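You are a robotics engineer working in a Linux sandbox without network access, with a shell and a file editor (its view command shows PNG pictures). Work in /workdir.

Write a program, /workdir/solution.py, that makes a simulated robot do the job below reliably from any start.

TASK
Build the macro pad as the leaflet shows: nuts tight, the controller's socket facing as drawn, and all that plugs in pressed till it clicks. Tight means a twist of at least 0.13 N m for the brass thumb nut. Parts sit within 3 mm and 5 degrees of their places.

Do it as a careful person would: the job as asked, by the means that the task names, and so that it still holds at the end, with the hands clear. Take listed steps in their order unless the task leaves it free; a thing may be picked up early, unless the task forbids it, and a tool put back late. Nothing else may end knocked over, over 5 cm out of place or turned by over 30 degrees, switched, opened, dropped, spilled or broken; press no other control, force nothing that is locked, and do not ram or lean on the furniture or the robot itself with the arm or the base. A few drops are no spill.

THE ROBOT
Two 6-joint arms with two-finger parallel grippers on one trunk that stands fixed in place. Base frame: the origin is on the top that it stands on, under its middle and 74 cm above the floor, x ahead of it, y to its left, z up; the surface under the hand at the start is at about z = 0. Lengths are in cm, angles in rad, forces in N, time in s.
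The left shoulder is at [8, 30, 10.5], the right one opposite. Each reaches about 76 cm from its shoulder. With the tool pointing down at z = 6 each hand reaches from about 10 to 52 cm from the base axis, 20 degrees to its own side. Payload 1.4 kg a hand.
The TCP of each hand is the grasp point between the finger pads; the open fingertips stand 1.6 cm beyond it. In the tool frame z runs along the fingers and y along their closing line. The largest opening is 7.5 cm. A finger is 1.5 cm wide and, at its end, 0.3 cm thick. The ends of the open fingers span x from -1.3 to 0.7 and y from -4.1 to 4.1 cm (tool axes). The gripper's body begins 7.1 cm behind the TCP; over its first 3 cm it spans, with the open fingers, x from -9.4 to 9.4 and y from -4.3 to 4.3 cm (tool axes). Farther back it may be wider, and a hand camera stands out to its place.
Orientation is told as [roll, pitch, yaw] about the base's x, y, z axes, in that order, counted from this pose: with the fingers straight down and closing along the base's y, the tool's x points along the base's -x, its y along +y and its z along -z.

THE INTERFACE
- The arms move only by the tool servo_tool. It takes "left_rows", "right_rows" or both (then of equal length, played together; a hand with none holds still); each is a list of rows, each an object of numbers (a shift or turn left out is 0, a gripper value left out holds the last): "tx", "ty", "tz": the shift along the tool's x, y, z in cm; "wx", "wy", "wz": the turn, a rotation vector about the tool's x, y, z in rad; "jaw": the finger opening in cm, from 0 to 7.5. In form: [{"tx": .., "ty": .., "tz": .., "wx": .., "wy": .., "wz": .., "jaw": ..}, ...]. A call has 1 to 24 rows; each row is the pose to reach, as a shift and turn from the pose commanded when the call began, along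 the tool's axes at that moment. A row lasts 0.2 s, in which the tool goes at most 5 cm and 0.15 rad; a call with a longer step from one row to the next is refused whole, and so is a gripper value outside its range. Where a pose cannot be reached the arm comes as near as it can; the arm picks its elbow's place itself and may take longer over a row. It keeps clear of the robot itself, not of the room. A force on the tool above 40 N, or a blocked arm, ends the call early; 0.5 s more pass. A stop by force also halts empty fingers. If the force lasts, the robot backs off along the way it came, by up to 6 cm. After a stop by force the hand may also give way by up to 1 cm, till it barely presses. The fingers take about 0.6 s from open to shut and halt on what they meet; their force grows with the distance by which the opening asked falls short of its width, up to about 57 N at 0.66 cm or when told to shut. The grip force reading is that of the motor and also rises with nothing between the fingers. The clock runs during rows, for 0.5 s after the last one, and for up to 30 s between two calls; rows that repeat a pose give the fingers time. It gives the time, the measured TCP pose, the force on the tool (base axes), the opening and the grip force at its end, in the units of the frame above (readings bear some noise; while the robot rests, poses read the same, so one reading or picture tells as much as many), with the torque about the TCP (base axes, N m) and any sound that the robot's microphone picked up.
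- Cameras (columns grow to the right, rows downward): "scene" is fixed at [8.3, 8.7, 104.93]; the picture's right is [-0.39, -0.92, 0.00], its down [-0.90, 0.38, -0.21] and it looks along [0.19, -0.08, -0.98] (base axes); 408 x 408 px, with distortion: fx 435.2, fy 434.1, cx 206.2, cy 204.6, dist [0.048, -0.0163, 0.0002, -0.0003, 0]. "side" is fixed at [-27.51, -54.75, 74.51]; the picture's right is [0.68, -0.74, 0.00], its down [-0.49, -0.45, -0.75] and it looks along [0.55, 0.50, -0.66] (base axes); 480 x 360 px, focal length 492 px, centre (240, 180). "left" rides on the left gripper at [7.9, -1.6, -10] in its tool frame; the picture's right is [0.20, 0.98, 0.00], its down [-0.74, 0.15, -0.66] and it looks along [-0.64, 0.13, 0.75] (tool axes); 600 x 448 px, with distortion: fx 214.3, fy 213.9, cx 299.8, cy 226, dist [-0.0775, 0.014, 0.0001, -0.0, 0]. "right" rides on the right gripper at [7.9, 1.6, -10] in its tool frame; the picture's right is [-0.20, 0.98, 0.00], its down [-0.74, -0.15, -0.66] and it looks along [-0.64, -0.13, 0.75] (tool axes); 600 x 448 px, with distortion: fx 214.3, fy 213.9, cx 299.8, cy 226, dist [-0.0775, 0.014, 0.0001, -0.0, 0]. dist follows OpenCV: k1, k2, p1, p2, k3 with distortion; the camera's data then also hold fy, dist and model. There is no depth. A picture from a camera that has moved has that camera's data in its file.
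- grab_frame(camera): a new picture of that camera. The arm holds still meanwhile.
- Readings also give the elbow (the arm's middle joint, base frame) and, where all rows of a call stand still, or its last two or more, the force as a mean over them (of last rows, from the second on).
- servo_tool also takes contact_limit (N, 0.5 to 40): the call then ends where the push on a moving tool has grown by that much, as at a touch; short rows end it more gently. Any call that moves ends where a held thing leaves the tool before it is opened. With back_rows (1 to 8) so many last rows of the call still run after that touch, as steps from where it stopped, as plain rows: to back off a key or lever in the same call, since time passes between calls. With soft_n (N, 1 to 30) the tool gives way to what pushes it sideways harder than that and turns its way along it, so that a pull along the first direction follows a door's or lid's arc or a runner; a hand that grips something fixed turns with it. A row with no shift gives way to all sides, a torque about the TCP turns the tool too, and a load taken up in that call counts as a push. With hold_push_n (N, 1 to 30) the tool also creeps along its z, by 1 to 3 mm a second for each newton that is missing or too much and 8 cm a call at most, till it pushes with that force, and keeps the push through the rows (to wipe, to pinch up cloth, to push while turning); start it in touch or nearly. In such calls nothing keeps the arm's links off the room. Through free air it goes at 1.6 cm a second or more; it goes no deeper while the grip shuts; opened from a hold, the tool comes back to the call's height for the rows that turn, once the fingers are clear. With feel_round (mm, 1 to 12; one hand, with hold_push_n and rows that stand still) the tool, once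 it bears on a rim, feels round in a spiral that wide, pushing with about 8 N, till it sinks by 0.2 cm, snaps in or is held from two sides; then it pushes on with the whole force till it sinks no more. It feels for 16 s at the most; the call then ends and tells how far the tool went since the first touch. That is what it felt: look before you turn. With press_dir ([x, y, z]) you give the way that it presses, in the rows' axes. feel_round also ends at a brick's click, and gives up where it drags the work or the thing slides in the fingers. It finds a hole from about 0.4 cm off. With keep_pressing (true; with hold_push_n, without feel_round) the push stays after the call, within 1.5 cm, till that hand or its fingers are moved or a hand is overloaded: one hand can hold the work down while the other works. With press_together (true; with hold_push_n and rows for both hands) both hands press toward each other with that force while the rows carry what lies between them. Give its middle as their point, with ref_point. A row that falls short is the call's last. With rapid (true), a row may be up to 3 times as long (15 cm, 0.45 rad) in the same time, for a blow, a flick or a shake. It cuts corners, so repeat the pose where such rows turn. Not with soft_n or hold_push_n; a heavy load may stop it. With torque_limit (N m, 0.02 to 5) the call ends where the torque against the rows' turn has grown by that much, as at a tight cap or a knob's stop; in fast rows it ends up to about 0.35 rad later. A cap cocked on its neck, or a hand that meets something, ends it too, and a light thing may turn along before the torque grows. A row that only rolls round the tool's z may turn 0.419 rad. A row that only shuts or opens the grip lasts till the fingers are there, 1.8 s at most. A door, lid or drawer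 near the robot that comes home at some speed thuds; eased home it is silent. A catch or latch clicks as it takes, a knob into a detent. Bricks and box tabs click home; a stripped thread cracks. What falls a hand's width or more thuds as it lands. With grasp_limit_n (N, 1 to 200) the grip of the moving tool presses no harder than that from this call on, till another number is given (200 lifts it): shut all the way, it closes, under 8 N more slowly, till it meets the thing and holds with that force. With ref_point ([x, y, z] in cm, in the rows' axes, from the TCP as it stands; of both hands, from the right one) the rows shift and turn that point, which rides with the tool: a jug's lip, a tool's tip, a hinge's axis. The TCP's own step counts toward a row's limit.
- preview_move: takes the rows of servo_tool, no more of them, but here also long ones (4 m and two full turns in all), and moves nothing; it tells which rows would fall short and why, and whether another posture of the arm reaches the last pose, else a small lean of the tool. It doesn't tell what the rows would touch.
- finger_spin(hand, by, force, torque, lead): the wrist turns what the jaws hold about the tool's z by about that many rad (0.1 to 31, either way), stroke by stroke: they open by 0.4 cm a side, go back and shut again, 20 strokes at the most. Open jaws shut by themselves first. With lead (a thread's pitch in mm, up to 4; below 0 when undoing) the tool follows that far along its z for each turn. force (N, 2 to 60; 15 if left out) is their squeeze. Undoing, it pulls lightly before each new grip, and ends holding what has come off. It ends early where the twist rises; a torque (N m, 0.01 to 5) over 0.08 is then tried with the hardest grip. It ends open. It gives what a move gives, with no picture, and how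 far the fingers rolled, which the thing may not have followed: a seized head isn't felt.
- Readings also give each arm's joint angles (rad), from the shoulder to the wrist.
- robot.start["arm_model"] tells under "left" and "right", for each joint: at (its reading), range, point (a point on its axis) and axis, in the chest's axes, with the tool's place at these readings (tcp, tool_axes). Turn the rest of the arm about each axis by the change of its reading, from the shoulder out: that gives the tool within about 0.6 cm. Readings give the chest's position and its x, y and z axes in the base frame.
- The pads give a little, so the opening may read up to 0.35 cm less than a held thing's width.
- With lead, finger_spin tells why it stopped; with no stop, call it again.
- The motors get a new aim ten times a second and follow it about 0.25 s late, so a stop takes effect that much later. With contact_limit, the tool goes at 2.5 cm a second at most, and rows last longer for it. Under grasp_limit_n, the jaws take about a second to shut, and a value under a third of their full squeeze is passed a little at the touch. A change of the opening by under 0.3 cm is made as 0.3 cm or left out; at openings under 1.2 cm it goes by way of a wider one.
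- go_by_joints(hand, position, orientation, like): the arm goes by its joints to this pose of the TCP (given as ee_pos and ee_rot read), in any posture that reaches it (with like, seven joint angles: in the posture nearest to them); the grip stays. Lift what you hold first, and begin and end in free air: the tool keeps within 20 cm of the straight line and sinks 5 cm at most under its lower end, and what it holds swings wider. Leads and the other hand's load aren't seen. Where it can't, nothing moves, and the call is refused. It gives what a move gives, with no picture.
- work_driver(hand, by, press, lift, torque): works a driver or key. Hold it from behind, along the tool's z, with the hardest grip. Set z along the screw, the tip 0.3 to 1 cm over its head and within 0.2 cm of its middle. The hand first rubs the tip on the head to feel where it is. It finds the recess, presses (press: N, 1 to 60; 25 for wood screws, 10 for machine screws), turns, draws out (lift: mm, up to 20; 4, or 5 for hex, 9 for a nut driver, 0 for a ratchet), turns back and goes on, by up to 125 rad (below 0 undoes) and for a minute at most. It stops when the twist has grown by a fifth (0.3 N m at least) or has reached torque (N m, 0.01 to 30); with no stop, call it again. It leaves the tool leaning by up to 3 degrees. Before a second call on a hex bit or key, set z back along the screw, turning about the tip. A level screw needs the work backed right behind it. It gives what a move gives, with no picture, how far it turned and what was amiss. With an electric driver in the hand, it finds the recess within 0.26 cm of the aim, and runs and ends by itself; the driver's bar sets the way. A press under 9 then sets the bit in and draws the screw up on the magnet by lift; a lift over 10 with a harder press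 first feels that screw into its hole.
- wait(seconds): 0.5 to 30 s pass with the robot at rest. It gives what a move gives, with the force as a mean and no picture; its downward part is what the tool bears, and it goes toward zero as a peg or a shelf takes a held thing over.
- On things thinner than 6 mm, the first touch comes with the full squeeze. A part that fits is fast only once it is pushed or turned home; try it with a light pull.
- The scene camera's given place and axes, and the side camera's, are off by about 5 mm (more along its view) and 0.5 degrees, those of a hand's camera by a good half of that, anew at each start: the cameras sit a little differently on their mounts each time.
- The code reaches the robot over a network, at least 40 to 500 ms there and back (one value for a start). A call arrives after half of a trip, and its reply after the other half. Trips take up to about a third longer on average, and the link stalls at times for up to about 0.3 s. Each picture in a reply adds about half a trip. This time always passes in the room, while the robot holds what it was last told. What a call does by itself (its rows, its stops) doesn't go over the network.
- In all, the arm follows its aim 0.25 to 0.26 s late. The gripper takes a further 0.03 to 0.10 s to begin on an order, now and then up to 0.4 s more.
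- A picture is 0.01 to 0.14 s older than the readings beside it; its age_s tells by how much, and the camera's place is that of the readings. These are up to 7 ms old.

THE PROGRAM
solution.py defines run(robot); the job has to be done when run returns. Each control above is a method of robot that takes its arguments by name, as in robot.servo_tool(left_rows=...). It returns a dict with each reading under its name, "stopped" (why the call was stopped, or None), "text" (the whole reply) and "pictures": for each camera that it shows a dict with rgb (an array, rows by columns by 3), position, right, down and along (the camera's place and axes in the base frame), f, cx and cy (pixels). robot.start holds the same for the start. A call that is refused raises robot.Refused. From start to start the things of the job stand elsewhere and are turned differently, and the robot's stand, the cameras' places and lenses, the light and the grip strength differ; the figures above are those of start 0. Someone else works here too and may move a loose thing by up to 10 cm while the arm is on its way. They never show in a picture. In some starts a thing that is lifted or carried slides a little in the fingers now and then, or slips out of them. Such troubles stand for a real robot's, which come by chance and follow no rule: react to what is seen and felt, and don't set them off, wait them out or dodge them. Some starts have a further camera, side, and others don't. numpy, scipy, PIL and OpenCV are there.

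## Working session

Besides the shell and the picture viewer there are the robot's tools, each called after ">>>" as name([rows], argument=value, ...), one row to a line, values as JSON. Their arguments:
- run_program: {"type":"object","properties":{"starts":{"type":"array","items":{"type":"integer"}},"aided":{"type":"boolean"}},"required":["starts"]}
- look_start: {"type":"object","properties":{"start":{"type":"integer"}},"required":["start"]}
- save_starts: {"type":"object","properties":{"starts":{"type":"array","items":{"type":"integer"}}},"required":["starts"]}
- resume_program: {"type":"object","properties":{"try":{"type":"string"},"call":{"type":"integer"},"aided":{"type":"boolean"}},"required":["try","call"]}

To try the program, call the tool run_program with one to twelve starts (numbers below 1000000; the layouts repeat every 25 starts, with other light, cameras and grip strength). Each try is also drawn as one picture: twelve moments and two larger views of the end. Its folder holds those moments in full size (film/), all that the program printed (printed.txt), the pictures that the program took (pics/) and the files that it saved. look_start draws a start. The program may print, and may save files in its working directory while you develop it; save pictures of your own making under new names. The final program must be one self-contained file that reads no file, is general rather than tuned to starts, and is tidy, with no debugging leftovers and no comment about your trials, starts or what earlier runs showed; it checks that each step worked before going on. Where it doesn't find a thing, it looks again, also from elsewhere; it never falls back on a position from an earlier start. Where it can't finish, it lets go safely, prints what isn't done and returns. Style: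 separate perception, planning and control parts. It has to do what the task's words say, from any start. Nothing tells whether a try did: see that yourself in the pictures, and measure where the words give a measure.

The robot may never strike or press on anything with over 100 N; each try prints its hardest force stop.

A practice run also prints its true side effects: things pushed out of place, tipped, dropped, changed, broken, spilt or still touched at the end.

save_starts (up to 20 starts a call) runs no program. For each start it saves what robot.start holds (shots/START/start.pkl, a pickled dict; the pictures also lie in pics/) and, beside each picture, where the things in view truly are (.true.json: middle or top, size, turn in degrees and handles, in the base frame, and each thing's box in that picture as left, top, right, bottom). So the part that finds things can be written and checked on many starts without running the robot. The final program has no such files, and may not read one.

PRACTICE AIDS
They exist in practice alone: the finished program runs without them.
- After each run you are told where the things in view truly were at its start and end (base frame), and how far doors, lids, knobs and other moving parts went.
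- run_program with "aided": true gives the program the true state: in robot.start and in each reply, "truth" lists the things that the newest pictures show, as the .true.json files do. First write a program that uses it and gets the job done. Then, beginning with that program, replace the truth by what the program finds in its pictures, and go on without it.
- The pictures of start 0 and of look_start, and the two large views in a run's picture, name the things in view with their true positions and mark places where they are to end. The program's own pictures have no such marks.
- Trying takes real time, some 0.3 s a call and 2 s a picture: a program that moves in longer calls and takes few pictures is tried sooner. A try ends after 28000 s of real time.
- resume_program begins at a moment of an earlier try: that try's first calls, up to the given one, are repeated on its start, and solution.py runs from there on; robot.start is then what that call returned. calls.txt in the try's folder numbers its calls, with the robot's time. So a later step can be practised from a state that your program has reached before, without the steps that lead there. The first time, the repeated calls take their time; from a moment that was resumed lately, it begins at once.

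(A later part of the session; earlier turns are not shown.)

```bash
cd /workdir && cat src/50_room.py
```

```text
# ================================================================ planning: ways through the air

# The trunk between the arms, as balls (x, y, z, radius).
MAST = np.array([(0, 0, 0, 6.2), (0, 0, 3.5, 6.2), (0, 0, 8, 4.8), (0, 0, 12, 3.8)]
                + [(-0.25 * (z - 12), 0, z, 3.4) for z in range(16, 50, 4)], float)
BENCH_GAPS = (2.6, 4.4)           # from the table's right edge to the bench beside it: at the near end, and farther on
BENCH_PIPE = (3.7, 8.3, 1.1)      # a pipe along the bench: gap, z, radius
LEAFLET_SLOPE = 1.08
CRUISE = 8.6          # the grasp point's height between places
DETOURS = ((), (30.0,), (22.0,), (26.0, 0.8), (32.0, 0.4), (20.0, 0.4))      # inner radius, fan
NO_LOAD = np.zeros((0, 4))


def ball_gaps(first, second):
    return np.linalg.norm(first[:, None, :3] - second[:, :3], axis=-1) - first[:, None, 3] - second[:, 3]


def carry_balls(frame, balls):
    return np.c_[carry(frame, balls[:, :3]), balls[:, 3]]


def finger_balls(opening):
    slices = ((0, 0.15, 1.0, 0.6), (0, 0.3, -0.4, 0.8), (-1.5, 0.3, -0.5, 0.8), (-0.3, 0.6, -2.3, 1.2), (-2.4, 0.6, -2.3, 1.2),
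              (-0.6, 0.8, -3.9, 1.5), (-3, 0.8, -4, 1.8), (-0.8, 1.0, -5.5, 1.7), (-4.6, 1.0, -5.7, 1.7))
    return np.array([(x, side * (opening / 2 + y), z, radius) for x, y, z, radius in slices for side in (-1, 1)])


class Room:
    """What the arms have to keep clear of."""

    def __init__(self, scene):
        self.scene = scene

    def margin(self, balls):
        """The least gap between these balls and the furniture, the leaflets and the trunk."""
        x, y, z, radius = balls.T
        beyond = self.scene.table_end - y
        gaps = [np.interp(x, (10, 14), BENCH_GAPS) - beyond - radius, ball_gaps(balls, MAST),
                np.hypot(BENCH_PIPE[0] - beyond, BENCH_PIPE[1] - z) - BENCH_PIPE[2] - radius]
        if x.max() > 35:
            feet, places = self.scene.leaflets.T[:, :, None]
            front = (feet - x) * math.sin(LEAFLET_SLOPE) + z * math.cos(LEAFLET_SLOPE)
            gaps.append(np.hypot(np.maximum(front, 0), np.maximum(np.abs(y - places) - 0.4 - 0.09 * z, 0)) - radius)
        return min(gap.min() for gap in gaps)

    def headroom(self, balls):
        """The least gap between these balls and the things on the table."""
        low = balls[balls[:, 2] - balls[:, 3] < 6]
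        return (low[:, 2] - low[:, 3] - np.maximum(self.scene.heights(low[:, :3], 1.5), 1.2)).min() if len(low) else math.inf

    def clearance(self, body, hand, opening=WIDE_OPEN, load=NO_LOAD, others=NO_LOAD):
        """The least gap of an arm with its hand at this pose to the room, to itself and to other balls."""
        joints = body.posture(hand, 0.015)
        if joints is None:
            return -math.inf
        links, gripper = body.arm_balls(joints), body.hand_balls(joints)
        moving = np.vstack([gripper[:-2], carry_balls(hand, np.vstack([finger_balls(opening), load]))])
        whole = np.vstack([moving, gripper[-2:], links[11:]])
        return min(self.margin(whole), self.headroom(gripper), ball_gaps(moving, links[:10]).min(),
                   ball_gaps(whole, others).min(initial=99) - 1.0)

    def above(self, body, hand, height, *bulk):
        """A pose over another at about this height: straight above it if that is clear, else a little aside."""
        def worth(option):
            return min(self.clearance(body, option, *bulk), 1.5) - 0.15 * distance(option, hand) - 0.3 * max(height - option[2, 3], 0)

        straight = raised(body, hand, height)
        if worth(straight) > 1.0:
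            return straight
        aside = [raised(body, shifted(*shift) @ hand, height) for reach in (2.5, 5.0) for shift in disc(reach, 0)[::3]]
        return max([straight] + aside, key=worth)

    def parking(self, body):
        """Where a hand waits."""
        for bearing in np.sign(body.chain.foot[1]) * np.radians([45, 30, 15, 0]):
            hand = tool_pose([*(body.chain.foot + 22 * np.array([math.cos(bearing), math.sin(bearing)])), 11], bearing)
            if self.clearance(body, hand) > 3.5:
                break
        return hand


def raised(body, hand, height):
    """The pose above another at this height; where the arm can't get there, as high as it can."""
    for level in np.arange(height, hand[2, 3], -1.0):
        higher = body.leaning(shifted(z=level - hand[2, 3]) @ hand, 0.2)
        if higher is not None:
            return higher
    return hand


def sweep(body, start, end, inner=None, fan=math.pi):
    """Poses from one pose to another round the arm's foot, by way of an inner radius within a fan if one is given."""
    def polar(hand):
        away = hand[:2, 3] - body.chain.foot
        bearing = math.atan2(away[1], away[0])
        return np.array([norm(away), bearing, hand[2, 3], wrapped(hand_yaw(hand) - bearing)])

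    marks = [polar(start), polar(end)]
    leans = [pose(rotation(-UP * hand_yaw(hand)) @ hand[:3, :3]) for hand in (start, end)]
    if inner is not None:
        marks[1:1] = [np.r_[inner, np.clip(mark[1], -fan, fan), max(mark[2], CRUISE), mark[3]] for mark in marks]
    legs = [max(math.hypot(b[0] - a[0], (b[1] - a[1]) * max(a[0], b[0]), b[2] - a[2]) / 4.0,
                abs(b[1] + b[3] - a[1] - a[3]) / 0.135, abs(b[3] - a[3]) / 0.2, 1e-3) for a, b in zip(marks, marks[1:])]
    count = math.ceil(max(sum(legs), norm(turn_vector(inverse(leans[0]) @ leans[1])) / 0.1))
    stations, path = np.cumsum([0] + legs) / sum(legs), []
    for share in np.arange(1, count) / count:
        reach, bearing, height, turn = (np.interp(share, stations, values) for values in np.array(marks).T)
        spot = body.chain.foot + reach * np.array([math.cos(bearing), math.sin(bearing)])
        hand = flat_pose(*spot, height, bearing + turn) @ blend(*leans, share)
        leant = body.leaning(hand)
        path.append(hand if leant is None else leant)
    return path + [end]


def route(room, body, start, goal, opening=WIDE_OPEN, load=NO_LOAD, others=NO_LOAD):
    """Poses that lead up from the start, across and down to the goal; None if no way is clear."""
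    def clear(hand):
        return room.clearance(body, hand, opening, load, others)

    def sag(hand):
        return CRUISE - 3.6 - carry(hand, load[:, :3])[:, 2].min(initial=99)

    if clear(goal) < -0.5:
        return None
    first, last = (room.above(body, hand, CRUISE, opening, load, others) for hand in (start, goal))
    wanted, least = min(2.0, clear(first), clear(last)) - 0.4, min(0.0, clear(first), clear(last)) - 0.3
    ways = []
    for detour in DETOURS:
        path = sweep(body, first, last, *detour)
        gap = min(clear(hand) for hand in path)
        droop = max(map(sag, path)) - max(sag(first), sag(last), 0)
        if gap > least and droop < 1.6:
            ways.append((max(wanted - gap, droop), [first] + path + [goal]))
            if ways[-1][0] <= 0:
                break
    return min(ways, key=lambda way: way[0], default=(0, None))[1]


class Survey:
    """Chooses the places to look from, so that the table is seen twice and from many postures."""

    GOOD = 4.5      # pixels per cm
    LEAST_GAIN = {"left": 4, "right": 14}      # cells

    def __init__(self, room, lens, variant, near=None):
        self.room, self.lens, self.variant, self.grid = room, lens, variant, Grid(2.0)
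        self.points = self.grid.points(0.5)
        x, y = self.grid.x, self.grid.y
        wanted = (x > 1) & (x < 54) & (y < min(31, room.scene.kit_end + 7)) if near is None else np.hypot(x - near[0, 3], y - near[1, 3]) < 13
        wanted &= np.hypot(x, y) > 7
        self.wanted = {"left": wanted & (y > -6), "right": wanted & (y < 8)}
        self.seen = np.zeros(self.grid.shape)
        self.candidates, self.rolls = {}, {"left": [], "right": []}

    def concerns(self, body):
        return self.wanted[body.side].sum() > 20

    def _cover(self, camera, clear):
        pixels = self.lens.project(carry(inverse(camera), self.points))
        steep = camera[2, 3] / np.linalg.norm(self.points - camera[:3, 3], axis=-1)
        return clear(pixels) & (level_sharpness(self.lens, camera, self.points) * steep > self.GOOD)

    def add(self, view):
        self.rolls[view.body.side].append(view.body.joints(view.reading)[5])
        self.seen += self._cover(view.camera, lambda pixels: view.shows(pixels, 12))

    def _prepare(self, body):
        free = cv2.erode(beside_gripper(self.lens, body, WIDE_OPEN), np.ones((25, 25)), borderValue=0)
        found = []
        for reach, bearing, turn, pitch in itertools.product(
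                (17, 25, 33, 39), np.radians(np.arange(-100, 101, 20) + 7 * self.variant % 20), (-1.7, -0.85, 0, 0.85, 1.7), (0.25, 0)):
            spot = body.chain.foot + reach * np.array([math.cos(bearing), math.sin(bearing)])
            hand = tool_pose([*spot, 11.5], bearing + turn, pitch)
            joints = body.posture(hand, 0.06)
            if joints is not None:
                cover = self._cover(hand @ body.camera_in_hand(),
                                    lambda pixels: sample(free, pixels, cv2.INTER_NEAREST, cv2.BORDER_CONSTANT) > 0)
                found.append((hand, joints, cover))
        return found

    def next_way(self, body, start, others):
        """The way to the pose that shows most of the wanted cells still unseen; None if none is worth it."""
        if body.side not in self.candidates:
            self.candidates[body.side] = self._prepare(body)
        need = np.select([self.seen == 0, self.seen == 1], [1.0, 0.3]) * self.wanted[body.side]
        need *= self.grid.y > self.room.scene.table_end
        options, here = self.candidates[body.side], body.chain.solve(start, stretch=True)
        gains = np.array([need[cover].sum() for _, _, cover in options])
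        effort = np.array([1 + 0.12 * np.abs(joints - here).max()
                           + 0.3 * (np.abs(self.rolls[body.side] - joints[5]) < 0.6).sum() for _, joints, _ in options])
        for index in np.argsort(-gains / effort):
            hand = options[index][0]
            if gains[index] >= self.LEAST_GAIN[body.side] and self.room.clearance(body, hand, others=others) > 3.5:
                way = route(self.room, body, start, hand, others=others)
                if way is not None:
                    del options[index]
                    return way
        return None
```

```bash
cd /workdir && cat src/55_grasps.py
```

```text
# ================================================================ planning: grasps

HARDEST = 200.0
PLATE_GRIP = 15.0
PLATE_BITE = 0.5          # how far the fingertips reach past the middle of a plate's edge, if the table lets them
STEEP = 0.45              # the most that a hand rolls to take a plate that leans on something
NUT_OPENING = 3.2
ALONG, ACROSS = (0.0, math.pi), (math.pi / 2, -math.pi / 2)      # the hand's yaws at which its fingers close along v, along u
PITCHES = (0.0, -0.2, 0.2, -0.4, 0.4, -0.55, 0.55, -0.7, 0.7)
ROLLS = (-0.2, 0.2, -0.3, 0.3, -0.38, 0.38)

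# For fitting a part: how high over its foot the fingertips end, and the hand's yaws that leave the fingers room on the pad.
FITTING = {NUT: (0.4, ()), KNOB: (0.5, ALONG), CONTROLLER: (0.8, ACROSS), DISPLAY: (0.42, ALONG),
           **{part: (0.84, ALONG) for part in SWITCHES.values()}, **{part: (0.35, ALONG) for part in CAPS.values()}}


class Grasp:
    """A way to hold a thing."""

    def __init__(self, tips, yaw, pitch, width, gap, cost, force=HARDEST, fitting=True, touching=False, first=None, play=0.0, roll=0.0):
        sideways = flat_pose(*tips, yaw) @ pose(rotation([roll, 0, 0]))
        self.hand = sideways @ tool_pose([0, 0, 0], 0, pitch) @ shifted(z=-FINGERTIP)      # in the thing's frame
        self.yaw, self.cost, self.force = yaw, cost + 3 * abs(pitch) + 5 * abs(roll), force
        self.width, self.opening = width, width + gap
        self.play = play              # how much narrower the thing gets if it turns between the fingers
        self.fitting = fitting        # whether the thing can be built in as it is held
        self.touching = touching      # whether the fingertips are set on something before they shut
        self.first = first or self    # a wider grasp that first squares the thing up between the fingers
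        self.way = self.hand[:3, 2] / self.hand[2, 2]      # along which the hand comes and goes, for each cm of height
        self.righting = None          # how a toppled thing is turned before it is put down

    @property
    def slanting(self):
        return norm(self.way[:2]) > 0.1

    def put(self, place):
        """The pose in which the thing is put down at a place."""
        return place if self.righting is None else place @ self.righting

    def over(self, frame, height=0.0):
        """The hand's pose at a thing with this pose, or on its way there."""
        return frame @ shifted(*height * self.way) @ self.hand

    def descent(self, frame):
        return [self.first.over(frame, height) for height in (2.6, 1.4, 0)]

    def sweep(self):
        """Points in the hand's frame that the fingers' ends take up as they come down open and shut, and the gripper's heel."""
        across = (self.width / 2 + 0.35, self.opening / 2 + 0.1, self.opening / 2 + 0.45)
        along = ((-0.6, 1.4), (0, 1.4), (0.65, 1.4), (-1.2, 0.7), (0.7, 0.7), (-2.4, -0.7), (-0.8, -0.7), (0.7, -0.7), (-3.3, -1.8))
        heel = [(-9.5, y, -5.4) for y in (-4.3, -1.4, 1.4, 4.3)]
        return np.array([(x, side * y, z) for x, z in along for y in across for side in (-1, 1)] + heel)


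def leaning_tips(yaw, pitch, spot=(0, 0)):
    """Where the fingertips of a leaning hand end to hold a small part at a spot: clear of the table, and a little past it."""
    return np.r_[spot + 0.6 * tool_pose([0, 0, 0], yaw, pitch)[:2, 2], 0.3 + 0.55 * abs(pitch)]


def fingertips(opening):
    return np.vstack([finger_corners(opening, side)[:4] for side in (-1, 1)])


def plate_grasps(plate, frame, floor):
    """Ways to take a plate: by its long edges, an open one also by one rail, and the circuit board also by its encoder.

    The floor tells how high what lies under the plate is at some points.
    """
    grasps, heavy, lean = [], plate is BASE, math.asin(frame[2, 1])
    for yaw, pitch, u, roll in itertools.product(ALONG, PITCHES, (0, -1, 1) if heavy else (0, -1.6, 1.6, -3.2, 3.2, -4.8, 4.8),
                                                 (0, -lean / 2, -lean) if 0.1 < abs(lean) < STEEP and not heavy else (0,)):
        tips = (PLATE_BITE + HALF_WIDTH * abs(math.sin(roll))) * tool_pose([0, 0, 0], yaw, pitch)[:3, 2]
        grasps.append(Grasp(tips, yaw, pitch, 2 * HALF_WIDTH * math.cos(roll) - 0.05, 1.25, (1.0 if heavy else 0.3) * abs(u) + 8 * abs(roll),
                            HARDEST if heavy else PLATE_GRIP))
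        upright = pose(rotation([roll, 0, 0]), [u, 0, -plate.thickness / 2])
        grasps[-1].hand, grasps[-1].way = upright @ grasps[-1].hand, upright[:3, 2]
    if plate in (SPACER, TOP_FRAME) and abs(lean) < 0.1:
        grasps += [Grasp([u, v, -plate.thickness / 2 - PLATE_BITE], yaw, pitch, 0.75, 1.25, 3.8 + 0.3 * abs(u), fitting=False)
                   for u, v, yaw, pitch in itertools.product((0, -2, 2), (-2.4, 2.4), ALONG, PITCHES[:5])]
    tips = np.array([[carry(frame @ grasp.hand, fingertips(opening)) for opening in (grasp.opening, grasp.width)] for grasp in grasps])
    for grasp, (opened, shut) in zip(grasps, (tips[..., 2] - floor(tips)).min(-1)):
        rise = max(-opened, -shut, 0)
        grasp.hand = shifted(*rise * grasp.way / (frame[2, :3] @ grasp.way)) @ grasp.hand
        grasp.touching = opened + rise < 0.15
        grasp.cost += (2 if grasp.touching else 9) * rise + 4 * (rise > PLATE_BITE + 0.05)
    if plate is BOARD and abs(lean) < STEEP:
        grasps += [Grasp([KNOB_U, 0, 0.17 + 0.4 * abs(pitch)], yaw, pitch, 1.15, 1.2, 0.8)
                   for yaw in ALONG + ACROSS for pitch in (0, -0.2, 0.2, -0.4)]
    return grasps


def toppled_grasps(form):
    """Ways to take a toppled part.  To right it, the hand leans one way as it takes it and the other way as it puts it down."""
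    body = next(carry(form.lie, solid) for solid, paint in form.solids if paint == OWN)
    middle, (length, width) = (body.min(0) + body.max(0)) / 2, 2 * form.half_sizes - 0.12
    sides = [(yaw, [middle[0], 0], width, 0.0) for yaw in ALONG] + [(yaw, [0, 0], length, 0.6) for yaw in ACROSS if form.whole is not DISPLAY]
    grasps = [Grasp(leaning_tips(yaw, pitch, spot), yaw, pitch, span, 1.1, 2 * play, fitting=False, play=play)
              for yaw, spot, span, play in sides for pitch in PITCHES]
    for yaw, extra in itertools.product(ALONG, (0, 0.12, -0.12, 0.25, -0.25)):
        lean = form.roll / 2 + extra
        tips = middle - 0.2 * np.array([math.sin(lean), 0, math.cos(lean)])
        tips[2] = max(tips[2], 0.15 + 0.6 * math.sin(lean))
        grasps.append(Grasp(tips, yaw, lean * math.cos(yaw), width, 1.1, 6 * abs(extra) - 3 * lean, fitting=False))
        grasps[-1].righting = form.righting
    return grasps


@functools.cache
def part_grasps(part, cramped):
    """Ways to take a small part: upright ones with which it can be fitted, and any with which it can be moved.

    In a cramped place the hand may also lean sideways.
    """
    if part not in PARTS:
        return toppled_grasps(part)
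    grasps, tips = [], [0, 0, FITTING[part][0]]
    for yaw in ALONG + ACROSS if part.turns else np.arange(-11, 13) * math.pi / 12:
        width = 2 * part.half_sizes[0 if yaw in ACROSS else 1] - 0.12
        tippy = part is DISPLAY and yaw in ACROSS      # it stands on a narrow plug, and a push from the side topples it
        if part is CONTROLLER and yaw in ACROSS:       # by the header on its board
            grasps.append(Grasp(tips, yaw, 0, 0.89, 0.5, 0, touching=True, first=Grasp([0, 0, 0.35], yaw, 0, width, 1.0, 0, PLATE_GRIP)))
        elif part is not CONTROLLER and not tippy:
            flange = 0.09 * (part in SWITCHES.values())      # a switch is held above it
            grasps.append(Grasp(tips, yaw, 0, width - flange, 1.0 + flange, 0))
        sides = [(yaw, width - 0.07, 4.0, 0) if tippy else (yaw, width, 0.3 * width, 0)]
        if part.turns == 4:                            # or askew, even by two corners
            sides += [(yaw + skew, share * width, 1.0 + abs(skew), (share - 1) * width)
                      for skew, share in ((0.35, 1.25), (-0.35, 1.25), (math.pi / 4, 1.38))]
        grasps += [Grasp(leaning_tips(turn, pitch), turn, pitch, span, 1.1, cost, fitting=False, play=play)
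                   for turn, span, cost, play in sides for pitch in PITCHES]
        for pitch, roll in itertools.product((0, 0.2, 0.4, 0.55), ROLLS if cramped and not tippy else ()):
            height = 0.15 + 0.55 * pitch + 1.7 * abs(roll)
            if height + abs(roll) < part.top - 0.05:
                grasps.append(Grasp([0, 0, height], yaw, pitch, width + 0.1, 1.0, 1.0, fitting=False, play=0.1, roll=roll))
    return grasps


# ================================================================ planning: moves

BRUSH = 0.45        # by which the balls that stand for an arm are larger than it is
CRAMPED = 11.0      # from an arm's foot, within which a hand may have to lean out to take something

Move = collections.namedtuple("Move", "cost body grasp thing frame target")
Shove = collections.namedtuple("Shove", "cost body hands drag")


def any_landing(body, grasp):
    return [(0.0, None)]


def upright_landing(body, grasp):
    return [(0.0, None)] * (grasp.righting is not None)


def anywhere(place):
    return True


class Planner:
    """Chooses the arm, the grasp and the place for each move.

    Where a thing may go is given as its landings: a function of an arm's body and a grasp that lists (cost, pose).
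    """

    def __init__(self, room, bodies, permits):
        self.room, self.scene, self.bodies = room, room.scene, bodies
        self.permits = permits      # asks the robot whether it lets a hand get to a move's grasp
        self.tried = []             # poses in which a hand has gone for something
        self.barred = []            # arms' bodies, each with a pose that its hand has no way to
        self.shunned = []           # poses in which a hand could not put something down

    def foot_distance(self, frame):
        return min(norm(frame[:2, 3] - body.chain.foot) for body in self.bodies)

    def others(self):
        """For each arm's body, the balls of the other arm as it waits."""
        postures = {body: body.posture(self.room.parking(body), 0) for body in self.bodies}
        return {body: np.vstack([other.arm_balls(postures[other]), other.hand_balls(postures[other])])
                for body, other in zip(self.bodies, self.bodies[::-1])}

    def strain(self, body, hand, opening, load=NO_LOAD, way=UP):
        """The cost of working with the hand in this pose and of coming there; infinite where that can't be done."""
        gap, higher = self.room.clearance(body, hand, opening, load, self.others[body]), shifted(*3.5 * way) @ hand
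        if gap > -BRUSH:
            gap = min(gap, self.room.clearance(body, higher, opening, load, self.others[body]))
        if gap <= -BRUSH:
            return math.inf
        slack = min(body.slack(body.posture(place, 0)).min() for place in (hand, higher))
        return 1.5 * max(1.5 - gap, 0) + 6 * (gap < 0) + 4 * max(0.2 - slack, 0) if slack > 0.04 else math.inf

    def obstruction(self, thing, frame, grasps):
        """For each grasp on a thing at this pose, the cost of what is or may be in the fingers' way."""
        points = np.array([carry(frame @ grasp.hand, grasp.sweep()) for grasp in grasps])
        struck = np.maximum(points[..., 2], 0) < self.scene.heights(points, 0.15, (thing,))
        unsure = (points[..., 2] < 1.8) & ~self.scene.vacant(points)
        strange = unsure & (points[..., 2] < STICK_TOP + 0.1) & self.scene.occupied(points, thing, frame)
        return 0.05 * unsure.sum(1) + 0.35 * strange.sum(1) + 3.0 * struck.any(1) + 0.5 * struck.sum(1)

    def repetition(self, hand):
        """The cost of going for something as a hand has before: with the fingers at the same spots, or in the same pose."""
        near = [old for old in self.tried if distance(hand, old) < 0.8 and abs(hand[:3, 1] @ old[:3, 1]) > 0.9]
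        return sum(0.8 + 0.8 * (norm(turn_vector(inverse(hand) @ old)) < 0.15) for old in near)

    def moves(self, thing, frame, landings):
        """All the ways to take a thing at this pose to one of its landings."""
        def floor(points):
            tops = self.scene.heights(points, 0.1, (thing,) + PARTS)
            return tops * (tops < points[..., 2] + PLATE_BITE + 0.3)

        cramped = self.foot_distance(frame) < CRAMPED
        for grasp in plate_grasps(thing, frame, floor) if thing in LAYERS else part_grasps(thing, cramped):
            for body in self.bodies:
                if body.posture(frame @ grasp.hand) is not None:
                    cost, target = min(landings(body, grasp), key=lambda landing: landing[0], default=(math.inf, None))
                    if cost < math.inf:
                        cost += grasp.cost + self.strain(body, frame @ grasp.first.hand, grasp.first.opening, way=frame[:3, :3] @ grasp.way)
                    if cost < math.inf:
                        yield Move(cost, body, grasp, thing, frame, target)

    def allowed(self, move):
        """Whether a move's grasp is not barred; close to the robot, the robot is asked."""
        hand = move.grasp.over(move.frame)
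        if any(body is move.body and norm(twist_of(inverse(old) @ hand) * [1, 1, 1, 8, 8, 8]) < 0.7 for body, old in self.barred):
            return False
        if min(self.foot_distance(hand), norm(hand[:2, 3])) < 17 and not self.permits(move):
            self.barred.append((move.body, hand))
            return False
        return True

    def ranked(self, thing, frame, landings, each=1):
        """The safest of those moves that are allowed, so many for each arm at most, the very safest first."""
        moves, best = list(self.moves(thing, frame, landings)), []
        if moves:
            costs = self.obstruction(thing, frame, [move.grasp.first for move in moves])
            costs += [self.repetition(frame @ move.grasp.hand) for move in moves]
            moves = sorted((move._replace(cost=move.cost + cost) for move, cost in zip(moves, costs)), key=lambda move: move.cost)
        for move in moves:
            if best and (each == 1 or move.cost > best[0].cost + 2.5):
                break
            if sum(other.body is move.body for other in best) < each and self.allowed(move):
                best.append(move)
        return best

    def viewpoints(self, body, lens, opening, thing, held, hand):
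        """Poses near one over the pad from which the camera sees the pad past the plate in the hand, the best first."""
        plate, pad, load = self.scene.top, self.scene.pad, carry_balls(held, thing.balls)
        points = carry(self.scene.marks[plate].frame, plate.points)
        sides = ((plate.normals[:, 1] > 0.9, 25), (plate.normals[:, 1] < -0.9, 25), (np.abs(plate.normals[:, 0]) > 0.9, 8))
        free = cv2.erode(beside_gripper(lens, body, opening, carry(held, thing.corners)), np.ones((17, 17)), borderValue=0)
        back, options = pad[:3, 0] * np.sign(pad[:3, 0] @ hand[:3, 0]), []
        for along, across in itertools.product((2.5, 5.0, 0.0), (6.5, -6.5, 8.0, -8.0, 5.0, -5.0)):
            spot = raised(body, shifted(*along * back + across * pad[:3, 1]) @ hand, 7.5)
            gap, camera = self.room.clearance(body, spot, opening, load, self.others[body]), spot @ body.camera_in_hand()
            if gap > 0 and carry(spot, load[:, :3])[:, 2].min() > PAD_TOP + 0.8:
                shown = sample(free, lens.project(carry(inverse(camera), points)), cv2.INTER_NEAREST, cv2.BORDER_CONSTANT)
                worth = shown * np.minimum(level_sharpness(lens, camera, points) / 10, 1) ** 2
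                options.append((sum(min(worth[side].sum() / enough, 1) for side, enough in sides)
                                + 0.3 * min(gap, 1.5) - 0.03 * distance(spot, hand), spot))
        return [spot for _, spot in sorted(options, key=lambda option: -option[0])]

    def stack_landings(self, plate, pad):
        """A plate's poses on the stack, in the pad's frame."""
        def landings(body, grasp):
            tips, bed = carry(grasp.hand, fingertips(grasp.width)), LAYER_TOP[plate] - plate.thickness
            under = -plate.thickness - tips[np.abs(tips[:, 1]) < HALF_WIDTH - 0.05, 2]      # how far the fingers reach in under it
            for turn in (np.eye(4), HALF_TURN)[:plate.turns] if grasp.fitting and (bed + under < POST_TOP - 0.7).all() else ():
                target = shifted(z=LAYER_TOP[plate]) @ turn
                hand = pad @ target @ grasp.hand
                cost = self.strain(body, shifted(z=0.7) @ hand, grasp.opening)
                if cost < math.inf:
                    points = carry(shifted(z=0.4) @ hand, grasp.sweep())
                    yield cost + 3.0 * (points[:, 2] < self.scene.heights(points, 0.15, (plate, self.scene.top, BASE))).any(), target
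        return landings

    def stroke(self, body, seat, pad):
        """The least and the greatest yaw between which a hand can turn a nut."""
        place = carry(pad, seat.place + [0, 0, 0.5 + FINGERTIP])
        away = place[:2] - body.chain.foot
        yaws = math.atan2(away[1], away[0]) + np.arange(-1.95, 2.0, 0.15)
        easy = [self.strain(body, tool_pose(place, yaw), NUT_OPENING) < 1.4 for yaw in yaws]
        runs = [[yaw for yaw, _ in run] for good, run in itertools.groupby(zip(yaws, easy), lambda pair: pair[1]) if good]
        run = max(runs, key=len, default=[0.0])
        spare = max(run[-1] - run[0] - 2.9, 0) / 2
        return run[0] + spare, run[-1] - spare

    def approaches(self, body, seat, pad):
        """The yaws on the pad at which a hand can serve a seat, each with its cost."""
        if seat.part is NUT:
            low, high = self.stroke(body, seat, pad)
            return [(4 / (high - low) - 1.3, high - yaw_of(pad))] if high - low > 1.4 else []
        tips = seat.place + [0, 0, FITTING[seat.part][0] + FINGERTIP]
        costs = [(self.strain(body, pad @ tool_pose(tips, yaw), 3.5), yaw) for yaw in FITTING[seat.part][1]]
        return [(cost + 0.3 * (yaw != 0), yaw) for cost, yaw in costs if cost < math.inf]

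    def seat_landings(self, seat, pad):
        """A small part's poses in its seat, in the pad's frame."""
        approaches, turns = {body: self.approaches(body, seat, pad) for body in self.bodies}, seat.part.turns

        def landings(body, grasp):
            return [(cost, flat_pose(*seat.place, yaw - grasp.yaw)) for cost, yaw in approaches[body]
                    if grasp.fitting and (turns == 0 or abs(wrapped(yaw - grasp.yaw, 2 * math.pi / turns)) < 0.1)]
        return landings

    def crowds(self, pad):
        """Whether a pad that stands here is where a hand has to lean out to take a part from beside its arm's foot."""
        offsets = [(frame, frame[:2, 3] - body.chain.foot) for thing, frame in self.scene.things() if thing in PARTS for body in self.bodies]
        return any(over(BASE, pad, frame[:3, 3] + np.r_[9 * unit(away), 0], 7.5)[0] for frame, away in offsets if norm(away) < CRAMPED - 1.2)

    def hardship(self, pad, enough=math.inf):
        """The cost of the worst of the work on a pad that stands here, or of the first that costs enough."""
        worst = 2.0 * (self.crowds(pad) or min(body.foot_gap(carry(pad, BASE.points)).min() for body in self.bodies) < 5.5)
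        for seat in NUT_SEATS + [PLUG_SEATS[i] for i in (0, 2, 5, -1)]:
            if worst < enough:
                costs = [cost for body in self.bodies for cost, _ in self.approaches(body, seat, pad)]
                worst = max(worst, min(costs, default=math.inf))
        return worst

    def pad_on(self, base):
        """The pad's frame on a base at this pose, turned the way that is less work."""
        def work(pad):
            jobs = [(plate, self.stack_landings(plate, pad)) for plate in (BOARD, SWITCH_PLATE)]
            jobs.append((CONTROLLER, self.seat_landings(PLUG_SEATS[0], pad)))
            known = [(thing, self.scene.whereabouts(thing), landings) for thing, landings in jobs]
            return self.hardship(pad) + sum(min([move.cost for move in self.moves(*job)] + [4.0 if job[0] in LAYERS else 1.5])
                                            for job in known if job[1] is not None)
        return min((levelled(base, 0), levelled(base, 0) @ HALF_TURN), key=work)

    def free_places(self, thing, frame, margin):
        """Poses on the table with bare table all round, the handiest first."""
        grid = Grid(1.0, (0, 48), (self.scene.table_end, self.scene.kit_end))
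        points = grid.points(0.7)
        free = self.scene.vacant(points) | over(thing, frame, points, 1.0)[0] & (frame[2, 3] < thing.rest + 0.3)
        free = (free & (self.scene.heights(points, 0.5, (thing,) if thing in LAYERS else ()) == 0)).astype(np.uint8)
        reach = np.min([np.abs(np.linalg.norm(points[..., :2] - body.chain.foot, axis=-1) - 28) for body in self.bodies], 0)
        costs = 0.05 * np.maximum(reach - 5, 0) + 0.04 * np.linalg.norm(points[..., :2] - frame[:2, 3], axis=-1)
        costs += 0.15 * np.maximum(18 - np.hypot(grid.x, grid.y), 0) + 0.1 * np.maximum(self.scene.table_end + 12 - grid.y, 0)
        window, places = Grid(1.0, (-13, 14), (-13, 14)).points(0), []
        for turn in np.arange(-11, 13) * math.pi / 12 if thing in LAYERS else np.arange(-5, 7) * math.pi / 6:
            yaw = yaw_of(frame) + turn
            footprint = over(thing, flat_pose(yaw=yaw), window, margin)[0].astype(np.uint8)
            cells = np.argwhere(cv2.erode(free, footprint, borderValue=0))
            places += [(costs[i, j] + 0.1 * abs(turn), i, j, yaw) for i, j in cells if thing in LAYERS or i % 2 == j % 2 == 0]
        return [flat_pose(grid.x[i, j], grid.y[i, j], thing.rest, yaw) for _, i, j, yaw in sorted(places)]

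    def shelves(self, thing):
        """A plate's poses on top of the loose plates that are needed after it."""
        later = LAYERS[LAYERS.index(thing) + 1:] if thing in LAYERS[1:] else ()
        return [mark.frame @ shifted(z=thing.thickness) @ turn for plate, mark in self.scene.marks.items() for turn in (np.eye(4), HALF_TURN)
                if plate in later and not plate.fittings and tilt_of(mark.frame) < 0.03 and self.scene.lying_on(plate) is None]

    def onto_table(self, holds, useful):
        """The first of these moves of a thing that can end on a free place of the table that is useful; None if none can."""
        thing, frame = holds[0].thing, holds[0].frame
        roomy, tight = (self.free_places(thing, frame, margin) for margin in ((1.6, 1.0) if thing in LAYERS else (2.6, 1.8)))
        useless = np.full((1, 4, 4), math.inf)
        for most, places in ((1.0, roomy), (1.0, tight), (1.0, self.shelves(thing)), (2.2, roomy + tight)):
            for place in places:
                if (np.abs(useless - place) < [0.2, 0.2, 0.2, 1.5]).all((1, 2)).any():
                    continue
                for move in holds:
                    hand, load = move.grasp.put(place) @ move.grasp.hand, carry_balls(inverse(move.grasp.hand), thing.balls)
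                    if all(distance(hand, old) > 5 for old in self.shunned) and self.strain(move.body, hand, move.grasp.opening, load) < most:
                        if useful(place):
                            return move._replace(target=move.grasp.put(place))
                        useless = np.vstack([useless, [place]])
                        break
        return None

    def aside(self, thing, frame, useful, landings=any_landing):
        """A move that puts a thing on a free place of the table that is useful; None if there is none."""
        holds = self.ranked(thing, frame, landings, 2)
        return self.onto_table(holds, useful) if holds else None

    def leads_to(self, thing, landings):
        """Tells of a place whether a thing can be taken from there straight to one of its landings."""
        return lambda place: any(move.cost < 1.5 for move in self.moves(thing, place, landings))

    def inward(self, thing, frame):
        """A move that brings a thing nearer to where both hands reach; None if there is none."""
        return self.aside(thing, frame, lambda place: abs(place[1, 3]) < abs(frame[1, 3]) - 4 and 18 < place[0, 3] < 36)

    def next_move(self, thing, frame, landings):
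        """The next move on a thing's way to one of its landings, and whether it is the last."""
        moves = self.ranked(thing, frame, landings)
        if moves and moves[0].cost < 3.2:
            return moves[0], True
        relay = self.aside(thing, frame, self.leads_to(thing, landings))
        if moves and (relay is None or relay.cost + 1.5 > moves[0].cost):
            return moves[0], True
        return relay or self.inward(thing, frame), False

    def clearing(self, thing, frame):
        """A move that gets a plate out of the way, or a toppled part nearer to standing upright; None if there is none."""
        if thing not in LAYERS:
            return self.aside(thing, frame, anywhere, upright_landing) or self.aside(thing, frame, self.leads_to(thing, upright_landing))
        handy = self.scene.top and self.aside(thing, frame, self.leads_to(thing, self.stack_landings(thing, self.scene.pad)))
        return handy or self.aside(thing, frame, anywhere)

    def shove(self, plate, frame, bodies):
        """How shut fingers free a plate that leans on something or lies hard by it; None if none of these arms can do that.

        They push its upper edge off what it leans on, are set on it and drag it away.
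        """
        def crossing(side):
            away = -side * unit(frame[:3, 1] * [1, 1, 0])
            line = carry(frame, [0, side * HALF_WIDTH, 0]) + np.outer(np.arange(-7, 20) / 4, away)
            return line, self.scene.heights(line, 1.2, (plate,) + PARTS), away

        line, tops, away = max(map(crossing, (-1, 1)), key=lambda way: way[0][0, 2] + way[1][:7].max())
        end = 11 + np.argmin(tops[11:])
        low, edge = tops[:end + 1].max() + 0.3, frame[2, 3] + HALF_WIDTH * abs(frame[2, 1])
        spots = [(*line[0, :2], low), (*line[end, :2], low)] if edge > low + 0.3 else [(*line[end, :2], edge + 0.5)]
        drag, shoves = away * (5.4 if plate in (SPACER, TOP_FRAME) else 2.0), []
        for body, yaw, pitch in itertools.product(bodies, ALONG, PITCHES):
            hands = [tool_pose(spot, yaw_of(frame) + yaw, pitch) @ shifted(z=-FINGERTIP) for spot in spots]
            cost = max(self.strain(body, hand, 0.0) for hand in (hands[0], shifted(*drag - UP * spots[-1][2]) @ hands[-1]))
            shoves.append(Shove(cost + 3 * abs(pitch) + self.repetition(hands[0]), body, hands, drag))
        return min((shove for shove in shoves if shove.cost < math.inf), key=lambda shove: shove.cost, default=None)

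    def outward(self, part, frame):
        """A move that takes a small part away from an arm's foot; None if there is none."""
        return self.aside(part, frame, lambda place: self.foot_distance(place) > CRAMPED + 6)

    def resiting(self, base):
        """A move that brings the base to where the hands can work better; None if it had best stay."""
        def hardship(place):
            return min(self.hardship(levelled(place, 0) @ turn) for turn in (np.eye(4), HALF_TURN))

        here = hardship(base) if tilt_of(base) < 0.035 and base[2, 3] < BASE.rest + 0.3 else math.inf
        if here < 1.5:
            return None
        move = self.aside(BASE, base, lambda place: self.hardship(levelled(place, 0), 0.8) < 0.8)
        return move if move or here < math.inf else self.aside(BASE, base, lambda place: hardship(place) < math.inf)


class SeatSearch:
    """Where a seat may be, given the places at which the part has dipped before and those at which it has not sunk."""

    def __init__(self, middle, dips):
        span = np.arange(-0.7, 0.71, 0.03)
        self.places = np.stack(np.meshgrid(span, span), -1) + middle
        guesses = [(middle, 0.08), (middle, 0.18)] + [(dip, 0.07) for dip in dips]
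        self.chance = sum(np.exp(-((self.places - place) ** 2).sum(-1) / (2 * spread ** 2)) / spread ** 2 for place, spread in guesses)

    def missed(self, place):
        self.chance *= 1 - 0.85 * np.exp(-(np.linalg.norm(self.places - place, axis=-1) / 0.1) ** 4)

    def best(self):
        return self.places.reshape(-1, 2)[cv2.GaussianBlur(self.chance, (0, 0), 2.5).argmax()]
```

```bash
cd /workdir && cat src/70_job.py
```

```text
# ================================================================ control: the job

TOUCH, FIRM = 4.0, 9.0               # N with which a part is set on its seat, and worked into its mouth
SINK = 0.5                           # how far below a seat's rim the hand aims, to rest on it as lightly
PLUG_FORCES = (14.0, 22.0, 30.0)
SPIN_JAW, NUT_TIPS = 1.4, 2.6        # the fingers' opening for running a nut down, and their ends' height meanwhile
WINDOW_JAW = 3.4                     # the widest that the fingers open within the top frame's window
SNUG, TIGHT = 0.08, 0.21             # N m
ATTEMPTS = 7


class Fitter:
    """Feels a small part that an arm holds into its seat."""

    def __init__(self, handler, arm, seat, target, usual):
        self.handler, self.arm, self.seat, self.target = handler, arm, seat, target
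        self.pad, self.clicks = handler.scene.pad, arm.clicks
        self.errors = [usual]     # how much lower in the hand parts usually are than they look, and this one at each touch
        self.lowered = 0.0        # how much of that has been allowed for
        self.heights = []         # at which the part has come to rest on the rim
        self.dips = []            # places at which it has stood lower
        self.screwed = False

    def offset(self):
        """Where the part is from its seat, in the pad's axes."""
        return carry(inverse(self.pad), (self.arm.hand @ self.arm.held)[:3, 3]) - self.seat.place

    def hand_at(self, across, height, yaw):
        return self.pad @ shifted(*across, height) @ self.target @ flat_pose(yaw=yaw) @ inverse(self.arm.held)

    def clicked(self):
        return self.arm.clicks > self.clicks

    def depth(self):
        """How far the part is below the rim."""
        return max(self.seat.rim, np.median(self.heights)) - self.offset()[2]

    def sunk(self):
        return self.clicked() or self.depth() > min(0.6 * self.seat.drop, 0.28)

    def touch_rim(self, across, yaw):
        """Sets the part down a little beside its seat, where its height is known, and so finds how it lies in the hand.

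        False if the height leaves it in doubt what the part stands on.
        """
        arm, seat = self.arm, self.seat
        clear = PAD_TOP + 0.7 - seat.place[2]
        self.handler.travel(arm, self.hand_at(across, clear, yaw))
        self.pad = see_pad(self.handler.scene, self.handler.look(arm))
        arm.settle(self.hand_at(across, clear - 0.5, yaw), 0.12, 7.0)
        arm.follow([self.hand_at(across, seat.rim + 0.3, yaw)], stride=0.7)
        arm.press(TOUCH)
        self.pad = see_pad(self.handler.scene, self.handler.look(arm))
        error = self.offset()[2] - seat.rim + self.lowered
        expected = min(self.errors, key=lambda earlier: abs(earlier - error))
        dipped, astray = -0.42 < error - expected < -0.17, not -max(0.42, seat.drop + 0.2) < error - expected < 0.35
        self.dips += [self.offset()[:2]] * int(dipped)
        self.errors += [error] * int(not astray)
        lower = (error if -0.17 <= error - expected < 0.19 else expected) - self.lowered
        ray = arm.held[:3, 3] - arm.body.camera_in_hand()[:3, 3]
        arm.held = shifted(*ray * lower / ray[2]) @ arm.held
        self.heights, self.lowered = [seat.rim], self.lowered + lower
        return self.clicked() or not (dipped or astray)

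    def work_in(self):
        """Coaxes a part that has caught in its seat's mouth to sink."""
        if self.seat.part is KNOB:
            self.arm.nudge(list(disc(0.45, 0)[::3]) + [(0, 0, 0)])
        elif self.depth() > 0.07:
            self.arm.press(FIRM, twist=0.07)
            if not self.sunk():
                self.arm.press(TOUCH)

    def seek(self, search, hops):
        """Hops about the seat till the part sinks into it; False if it does not."""
        arm, lift = self.arm, 0.4 + min(self.seat.drop, 0.6)
        aim, lags = np.zeros(2), []      # how far the hand's aim has been shifted, and how the part stood from that
        for _ in range(hops):
            if self.sunk():
                break
            search.missed(self.offset()[:2])
            lags.append(self.offset()[:2] - aim)
            shift = search.best() - np.mean(lags[1:][-3:] or lags, 0) - aim
            aim, across, before = aim + shift, self.pad[:2, :2] @ shift, self.offset()[2]
            arm.nudge([(0, 0, SINK + lift)] + [(*across, z) for z in (SINK + lift, SINK + lift - 0.1, SINK, SINK / 2, 0, 0)])
            if before - self.offset()[2] > 0.7 * self.seat.drop:
                self.dips.append(self.offset()[:2])
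            if -0.42 < self.depth() < 0.07:
                self.heights.append(self.offset()[2])
            if not self.sunk():
                self.work_in()
        return self.sunk()

    def press(self):
        """Presses ever harder till there is a click, and eases off."""
        for force in PLUG_FORCES:
            if not self.clicked():
                self.arm.press(force)
        self.arm.press(2)
        self.arm.nudge([(0, 0, SINK)])

    def press_home(self):
        """Presses the part till it clicks, and lets it go; False, with the part in the hand, if it does not click.

        A part that is askew in the fingers jams or pops out again, so one that has dipped here before is pressed on its top.
        """
        arm, part, grasp, frame = self.arm, self.seat.part, self.arm.grasp, levelled(self.arm.hand @ self.arm.held, 0)
        self.dips.append(self.offset()[:2])
        self.press()
        if not self.clicked() and all(norm(dip - self.dips[-1]) > 0.25 for dip in self.dips[:-1]):
            return False
        self.handler.let_go(arm, WINDOW_JAW)
        if not self.clicked():
            frame = shifted(z=self.seat.place[2] + self.seat.rim - self.seat.drop) @ frame
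            above = tool_pose(carry(frame, [0, 0, part.top + FINGERTIP + 0.4]), yaw_of(frame) + grasp.yaw)
            arm.settle(shifted(z=1.2) @ above, 0.3)
            arm.set_jaw(0.6)
            arm.settle(above, 0.08, tries=4)
            self.press()
            arm.follow([shifted(z=0.6) @ above])
        if not self.clicked():
            arm.thing, arm.held, self.lowered = part, self.handler.close_on(arm, part, frame, grasp, part.top + 0.3), 0.0
        return self.clicked()

    def screw_on(self):
        """Gives a nut its first turn, and lets it go."""
        low, _ = self.handler.planner.stroke(self.arm.body, self.seat, self.pad)
        self.arm.press(TOUCH)
        self.arm.twirl(self.arm.hand[:3, 3], low, None, 0.14, hold_push_n=TOUCH)
        self.screwed = True
        self.handler.let_go(self.arm)
        return True


def see_pad(scene, view, strictly=False):
    """The pad's frame as a view shows it; strictly, None unless the view shows it well."""
    pad, good = scene.pad_in(view)
    if pad is None:
        raise Trouble("the pad is not where it was")
    return pad if good or not strictly else None


class Builder:
    """The leaflet's steps."""

    def __init__(self, robot):
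        self.handler = Handler(robot)
        self.scene, self.planner = self.handler.scene, self.handler.planner
        self.finds = collections.defaultdict(list)      # layer: how far from their places its seats were found
        self.errors = {arm: [0.08, 0.08] for arm in self.handler.arms}      # how far off the heights of the parts in its hand were
        self.filled = set()                             # seats

    def steps(self):
        steps = [("look round", self.handler.survey, ()), ("set up the base", self.set_up_base, ())]
        steps += [(f"lay the {plate.name}", self.lay, (plate,)) for plate in LAYERS[1:]]
        steps.append(("look for the small parts", self.take_stock, ()))
        for which, seat in zip(("first", "second"), NUT_SEATS):
            steps += [(f"start the {which} nut", self.insert, (seat,)), (f"tighten the {which} nut", self.tighten, (seat,))]
        return steps + [(f"plug in the {seat.part.name}", self.insert, (seat,)) for seat in PLUG_SEATS]

    def pad(self):
        self.handler.locate(self.scene.top)
        return self.scene.pad

    def set_up_base(self):
        """Leaves the base where it stands if the hands can work there, and moves it if not.

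        Before that, with no pad in a leaning hand's way yet, the small parts are brought out of cramped places.
        """
        for part in PARTS:
            self.attempt(self.handler.bring_out, (part,))
        self.handler.recover()
        for _ in range(8):
            base = self.handler.uncover(BASE)
            move = self.planner.resiting(base)
            if move is None:
                return self.scene.note_top(BASE, base, self.planner.pad_on(base))
            self.handler.put_aside(BASE, move)
        raise Trouble("there is no place for the base")

    def take_stock(self):
        self.scene.take_stock(self.handler.tour(self.handler.look))

    def look_past(self, arm, target):
        """The pad's frame, seen from beside it, since the plate in the hand would hide it."""
        hand = self.scene.pad @ target @ inverse(arm.held)
        for spot in self.planner.viewpoints(arm.body, self.handler.lens, arm.opening, arm.thing, arm.held, hand)[:3]:
            self.handler.travel(arm, spot)
            pad = see_pad(self.scene, self.handler.look(arm), strictly=True)
            if pad is not None:
                return pad
        self.scene.lose(self.scene.top, self.scene.marks[self.scene.top].frame)
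        raise Trouble("the pad is not to be seen past the plate")

    def is_threaded(self, arm):
        """Whether a view shows both holes of the plate in the hand below the posts' tops."""
        view = self.handler.look(arm)
        holes = carry(view.hand @ arm.held, [(u, 0, -arm.thing.thickness) for u in (-POST_U, POST_U)])
        return view.shows_load and holes[:, 2].max() < POST_TOP - 0.35

    def thread(self, arm, target, across):
        """Lowers the plate in the hand over the posts; gives the pad's frame, or None if the plate stays on top of them."""
        plate, pad = arm.thing, self.look_past(arm, target)
        hand = pad @ shifted(*across, POST_TOP - LAYER_TOP[plate] + plate.thickness) @ target @ inverse(arm.held)
        arm.follow([raised(arm.body, hand, 7.5), shifted(z=1.0) @ hand], stride=2.0)
        arm.settle(shifted(z=0.6) @ hand, 0.12, 9.0)
        arm.follow([shifted(z=-SINK) @ hand], stride=0.4)
        for turn in (1, -1):
            if arm.hand[2, 3] > hand[2, 3] - 0.25:
                arm.nudge(spiral(0.18, 0.45, 3 * turn) + np.clip(hand - arm.hand, -0.3, 0.3)[:3, 3] * [0.7, 0.7, 0])
        if arm.hand[2, 3] < hand[2, 3] - 0.15:
            arm.nudge([(0, 0, -0.2), (0, 0, -0.4)])
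            for _ in range(2):
                if self.is_threaded(arm):
                    return pad
                arm.nudge(spiral(0.2, 0.5, 3) + np.clip(hand - arm.hand, -0.3, 0.3)[:3, 3] * [0.7, 0.7, 0])
        lowest = carry(arm.hand @ arm.held, plate.corners)[:, 2].min()
        arm.follow([shifted(z=PAD_TOP + 1.0 - lowest) @ arm.hand], stride=1.0)
        return None

    def lower(self, plate):
        """Fetches a plate and lets it down over the posts; False if it is not seen to lie flat there."""
        arm, target = self.handler.fetch(plate, self.planner.stack_landings(plate, self.pad()))
        for across in ((0, 0), (0, 0), (0.2, 0), (-0.2, 0), (0, 0.2), (0, -0.2)):
            pad = self.thread(arm, target, across)
            if pad is not None or norm(turn_vector(arm.grasp.hand @ arm.held)) > 0.2:
                break
        if pad is None:
            raise Trouble(f"the {plate.name} does not go over the posts")
        tips = carry(arm.hand, fingertips(arm.opening))[:, 2].min()
        room = min(tips - LAYER_TOP[self.scene.top], (arm.hand @ arm.held)[2, 3] - LAYER_TOP[plate]) - 0.1
        if room > 0.15:
            arm.follow([shifted(z=-room) @ arm.hand], stride=0.5)
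        self.scene.last_seen[plate] = pad @ target
        self.handler.let_go(arm)
        return self.scene.note_laid(plate, pad @ target, pad, self.handler.look(arm))

    def lay(self, plate):
        pad, frame = self.pad(), self.handler.locate(plate)
        home = turned_like(plate, pad @ shifted(z=LAYER_TOP[plate]), frame)
        if lies_at(frame, home):
            self.scene.note_top(plate, frame, pad)
        elif not self.lower(plate):
            raise Trouble(f"the {plate.name} does not lie flat on the stack")

    def insert(self, seat):
        """Brings a part into the mouth of its seat, and presses it home or starts it on its thread."""
        if seat in self.filled:
            return
        arm, target = self.handler.fetch(seat.part, self.planner.seat_landings(seat, self.pad()))
        fitter, finds = Fitter(self.handler, arm, seat, target, np.median(self.errors[arm][-7:])), self.finds[seat.layer]
        middle, aside = np.sum(finds + [(0, 0)], 0) / (len(finds) + 1), 0.22 if seat.part is CONTROLLER else 0.35
        yaws = [0.0, 0.035, -0.035, 0.0]
        try:
            for side in (1, -1) * 4:
                if yaws and fitter.touch_rim(middle + [0, aside * side], yaws[0]):
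                    sunk, found = fitter.seek(SeatSearch(middle, fitter.dips), 14), fitter.offset()[:2]
                    if not sunk:
                        del yaws[0]
                    elif fitter.screw_on() if seat.part is NUT else fitter.press_home():
                        return finds.append(found)
            raise Trouble(f"the {seat.part.name} does not go into its seat")
        finally:
            self.errors[arm] += fitter.errors[1:2]
            if fitter.clicked() or fitter.screwed:
                self.filled.add(seat)
                arm.thing = None

    def reach_nut(self, arm, seat, yaw):
        """Sets the open fingers round a nut on its post; gives the grasp point's place."""
        tips = [seat.place[0], 0, NUT_TIPS + FINGERTIP]
        self.handler.travel(arm, tool_pose(carry(self.scene.pad, tips) + 2.2 * UP, yaw), NUT_OPENING)
        place = carry(see_pad(self.scene, self.handler.look(arm)), tips)
        arm.settle(tool_pose(place + 1.7 * UP, yaw), 0.15)
        arm.follow([tool_pose(place, yaw)], stride=0.7)
        return place

    def tighten(self, seat):
        """Runs a nut down in quick strokes, then pulls it tight in slow ones with the hardest grip."""
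        pad = self.pad()
        arm = min(self.handler.arms, key=lambda arm: min(self.planner.approaches(arm.body, seat, pad), default=(math.inf,))[0]
                  + 0.02 * distance(arm.hand, pad))
        low, high = self.planner.stroke(arm.body, seat, pad)
        self.handler.park(arm.other)
        snug, pulls = False, 0
        for stroke in range(int(75 / (high - low))):
            if stroke % 6 == 0:
                place = self.reach_nut(arm, seat, high)
            arm.settle(tool_pose(place, high), tries=2)
            if snug:
                arm.set_jaw(0)
                snug = arm.twirl(arm.hand[:3, 3], high - 1.1, None, 0.05, torque_limit=TIGHT)
                pulls = pulls + 1 if snug else 0
            else:
                snug = arm.twirl(place, low, SPIN_JAW, 0.36, rapid=True, torque_limit=SNUG)
            arm.set_jaw(NUT_OPENING)
            if pulls == 2:
                return arm.follow([shifted(z=2.5) @ arm.hand])
            arm.twirl(place, high, None, 0.36, rapid=True)
        raise Trouble("the nut does not get tight")

    def attempt(self, step, arguments):
        """Does a step, clearing up and trying again after a trouble; gives the last trouble if it never works."""
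        trouble = None
        for _ in range(ATTEMPTS):
            try:
                self.handler.recover()
                step(*arguments)
                return None
            except Trouble as latest:
                trouble = latest
        return trouble

    def withdraw(self):
        for arm in self.handler.arms:
            self.handler.park(arm)


def run(robot):
    builder = Builder(robot)
    steps = builder.steps()
    for index, (name, step, arguments) in enumerate(steps):
        trouble = builder.attempt(step, arguments)
        if trouble:
            print(f"Could not {name}: {trouble}.")
            print("Not done:", "; ".join(name for name, _, _ in steps[index:]))
            break
    else:
        print("The macro pad is built.")
    trouble = builder.attempt(builder.withdraw, ())
    if trouble:
        print(f"Could not withdraw the hands: {trouble}.")
```

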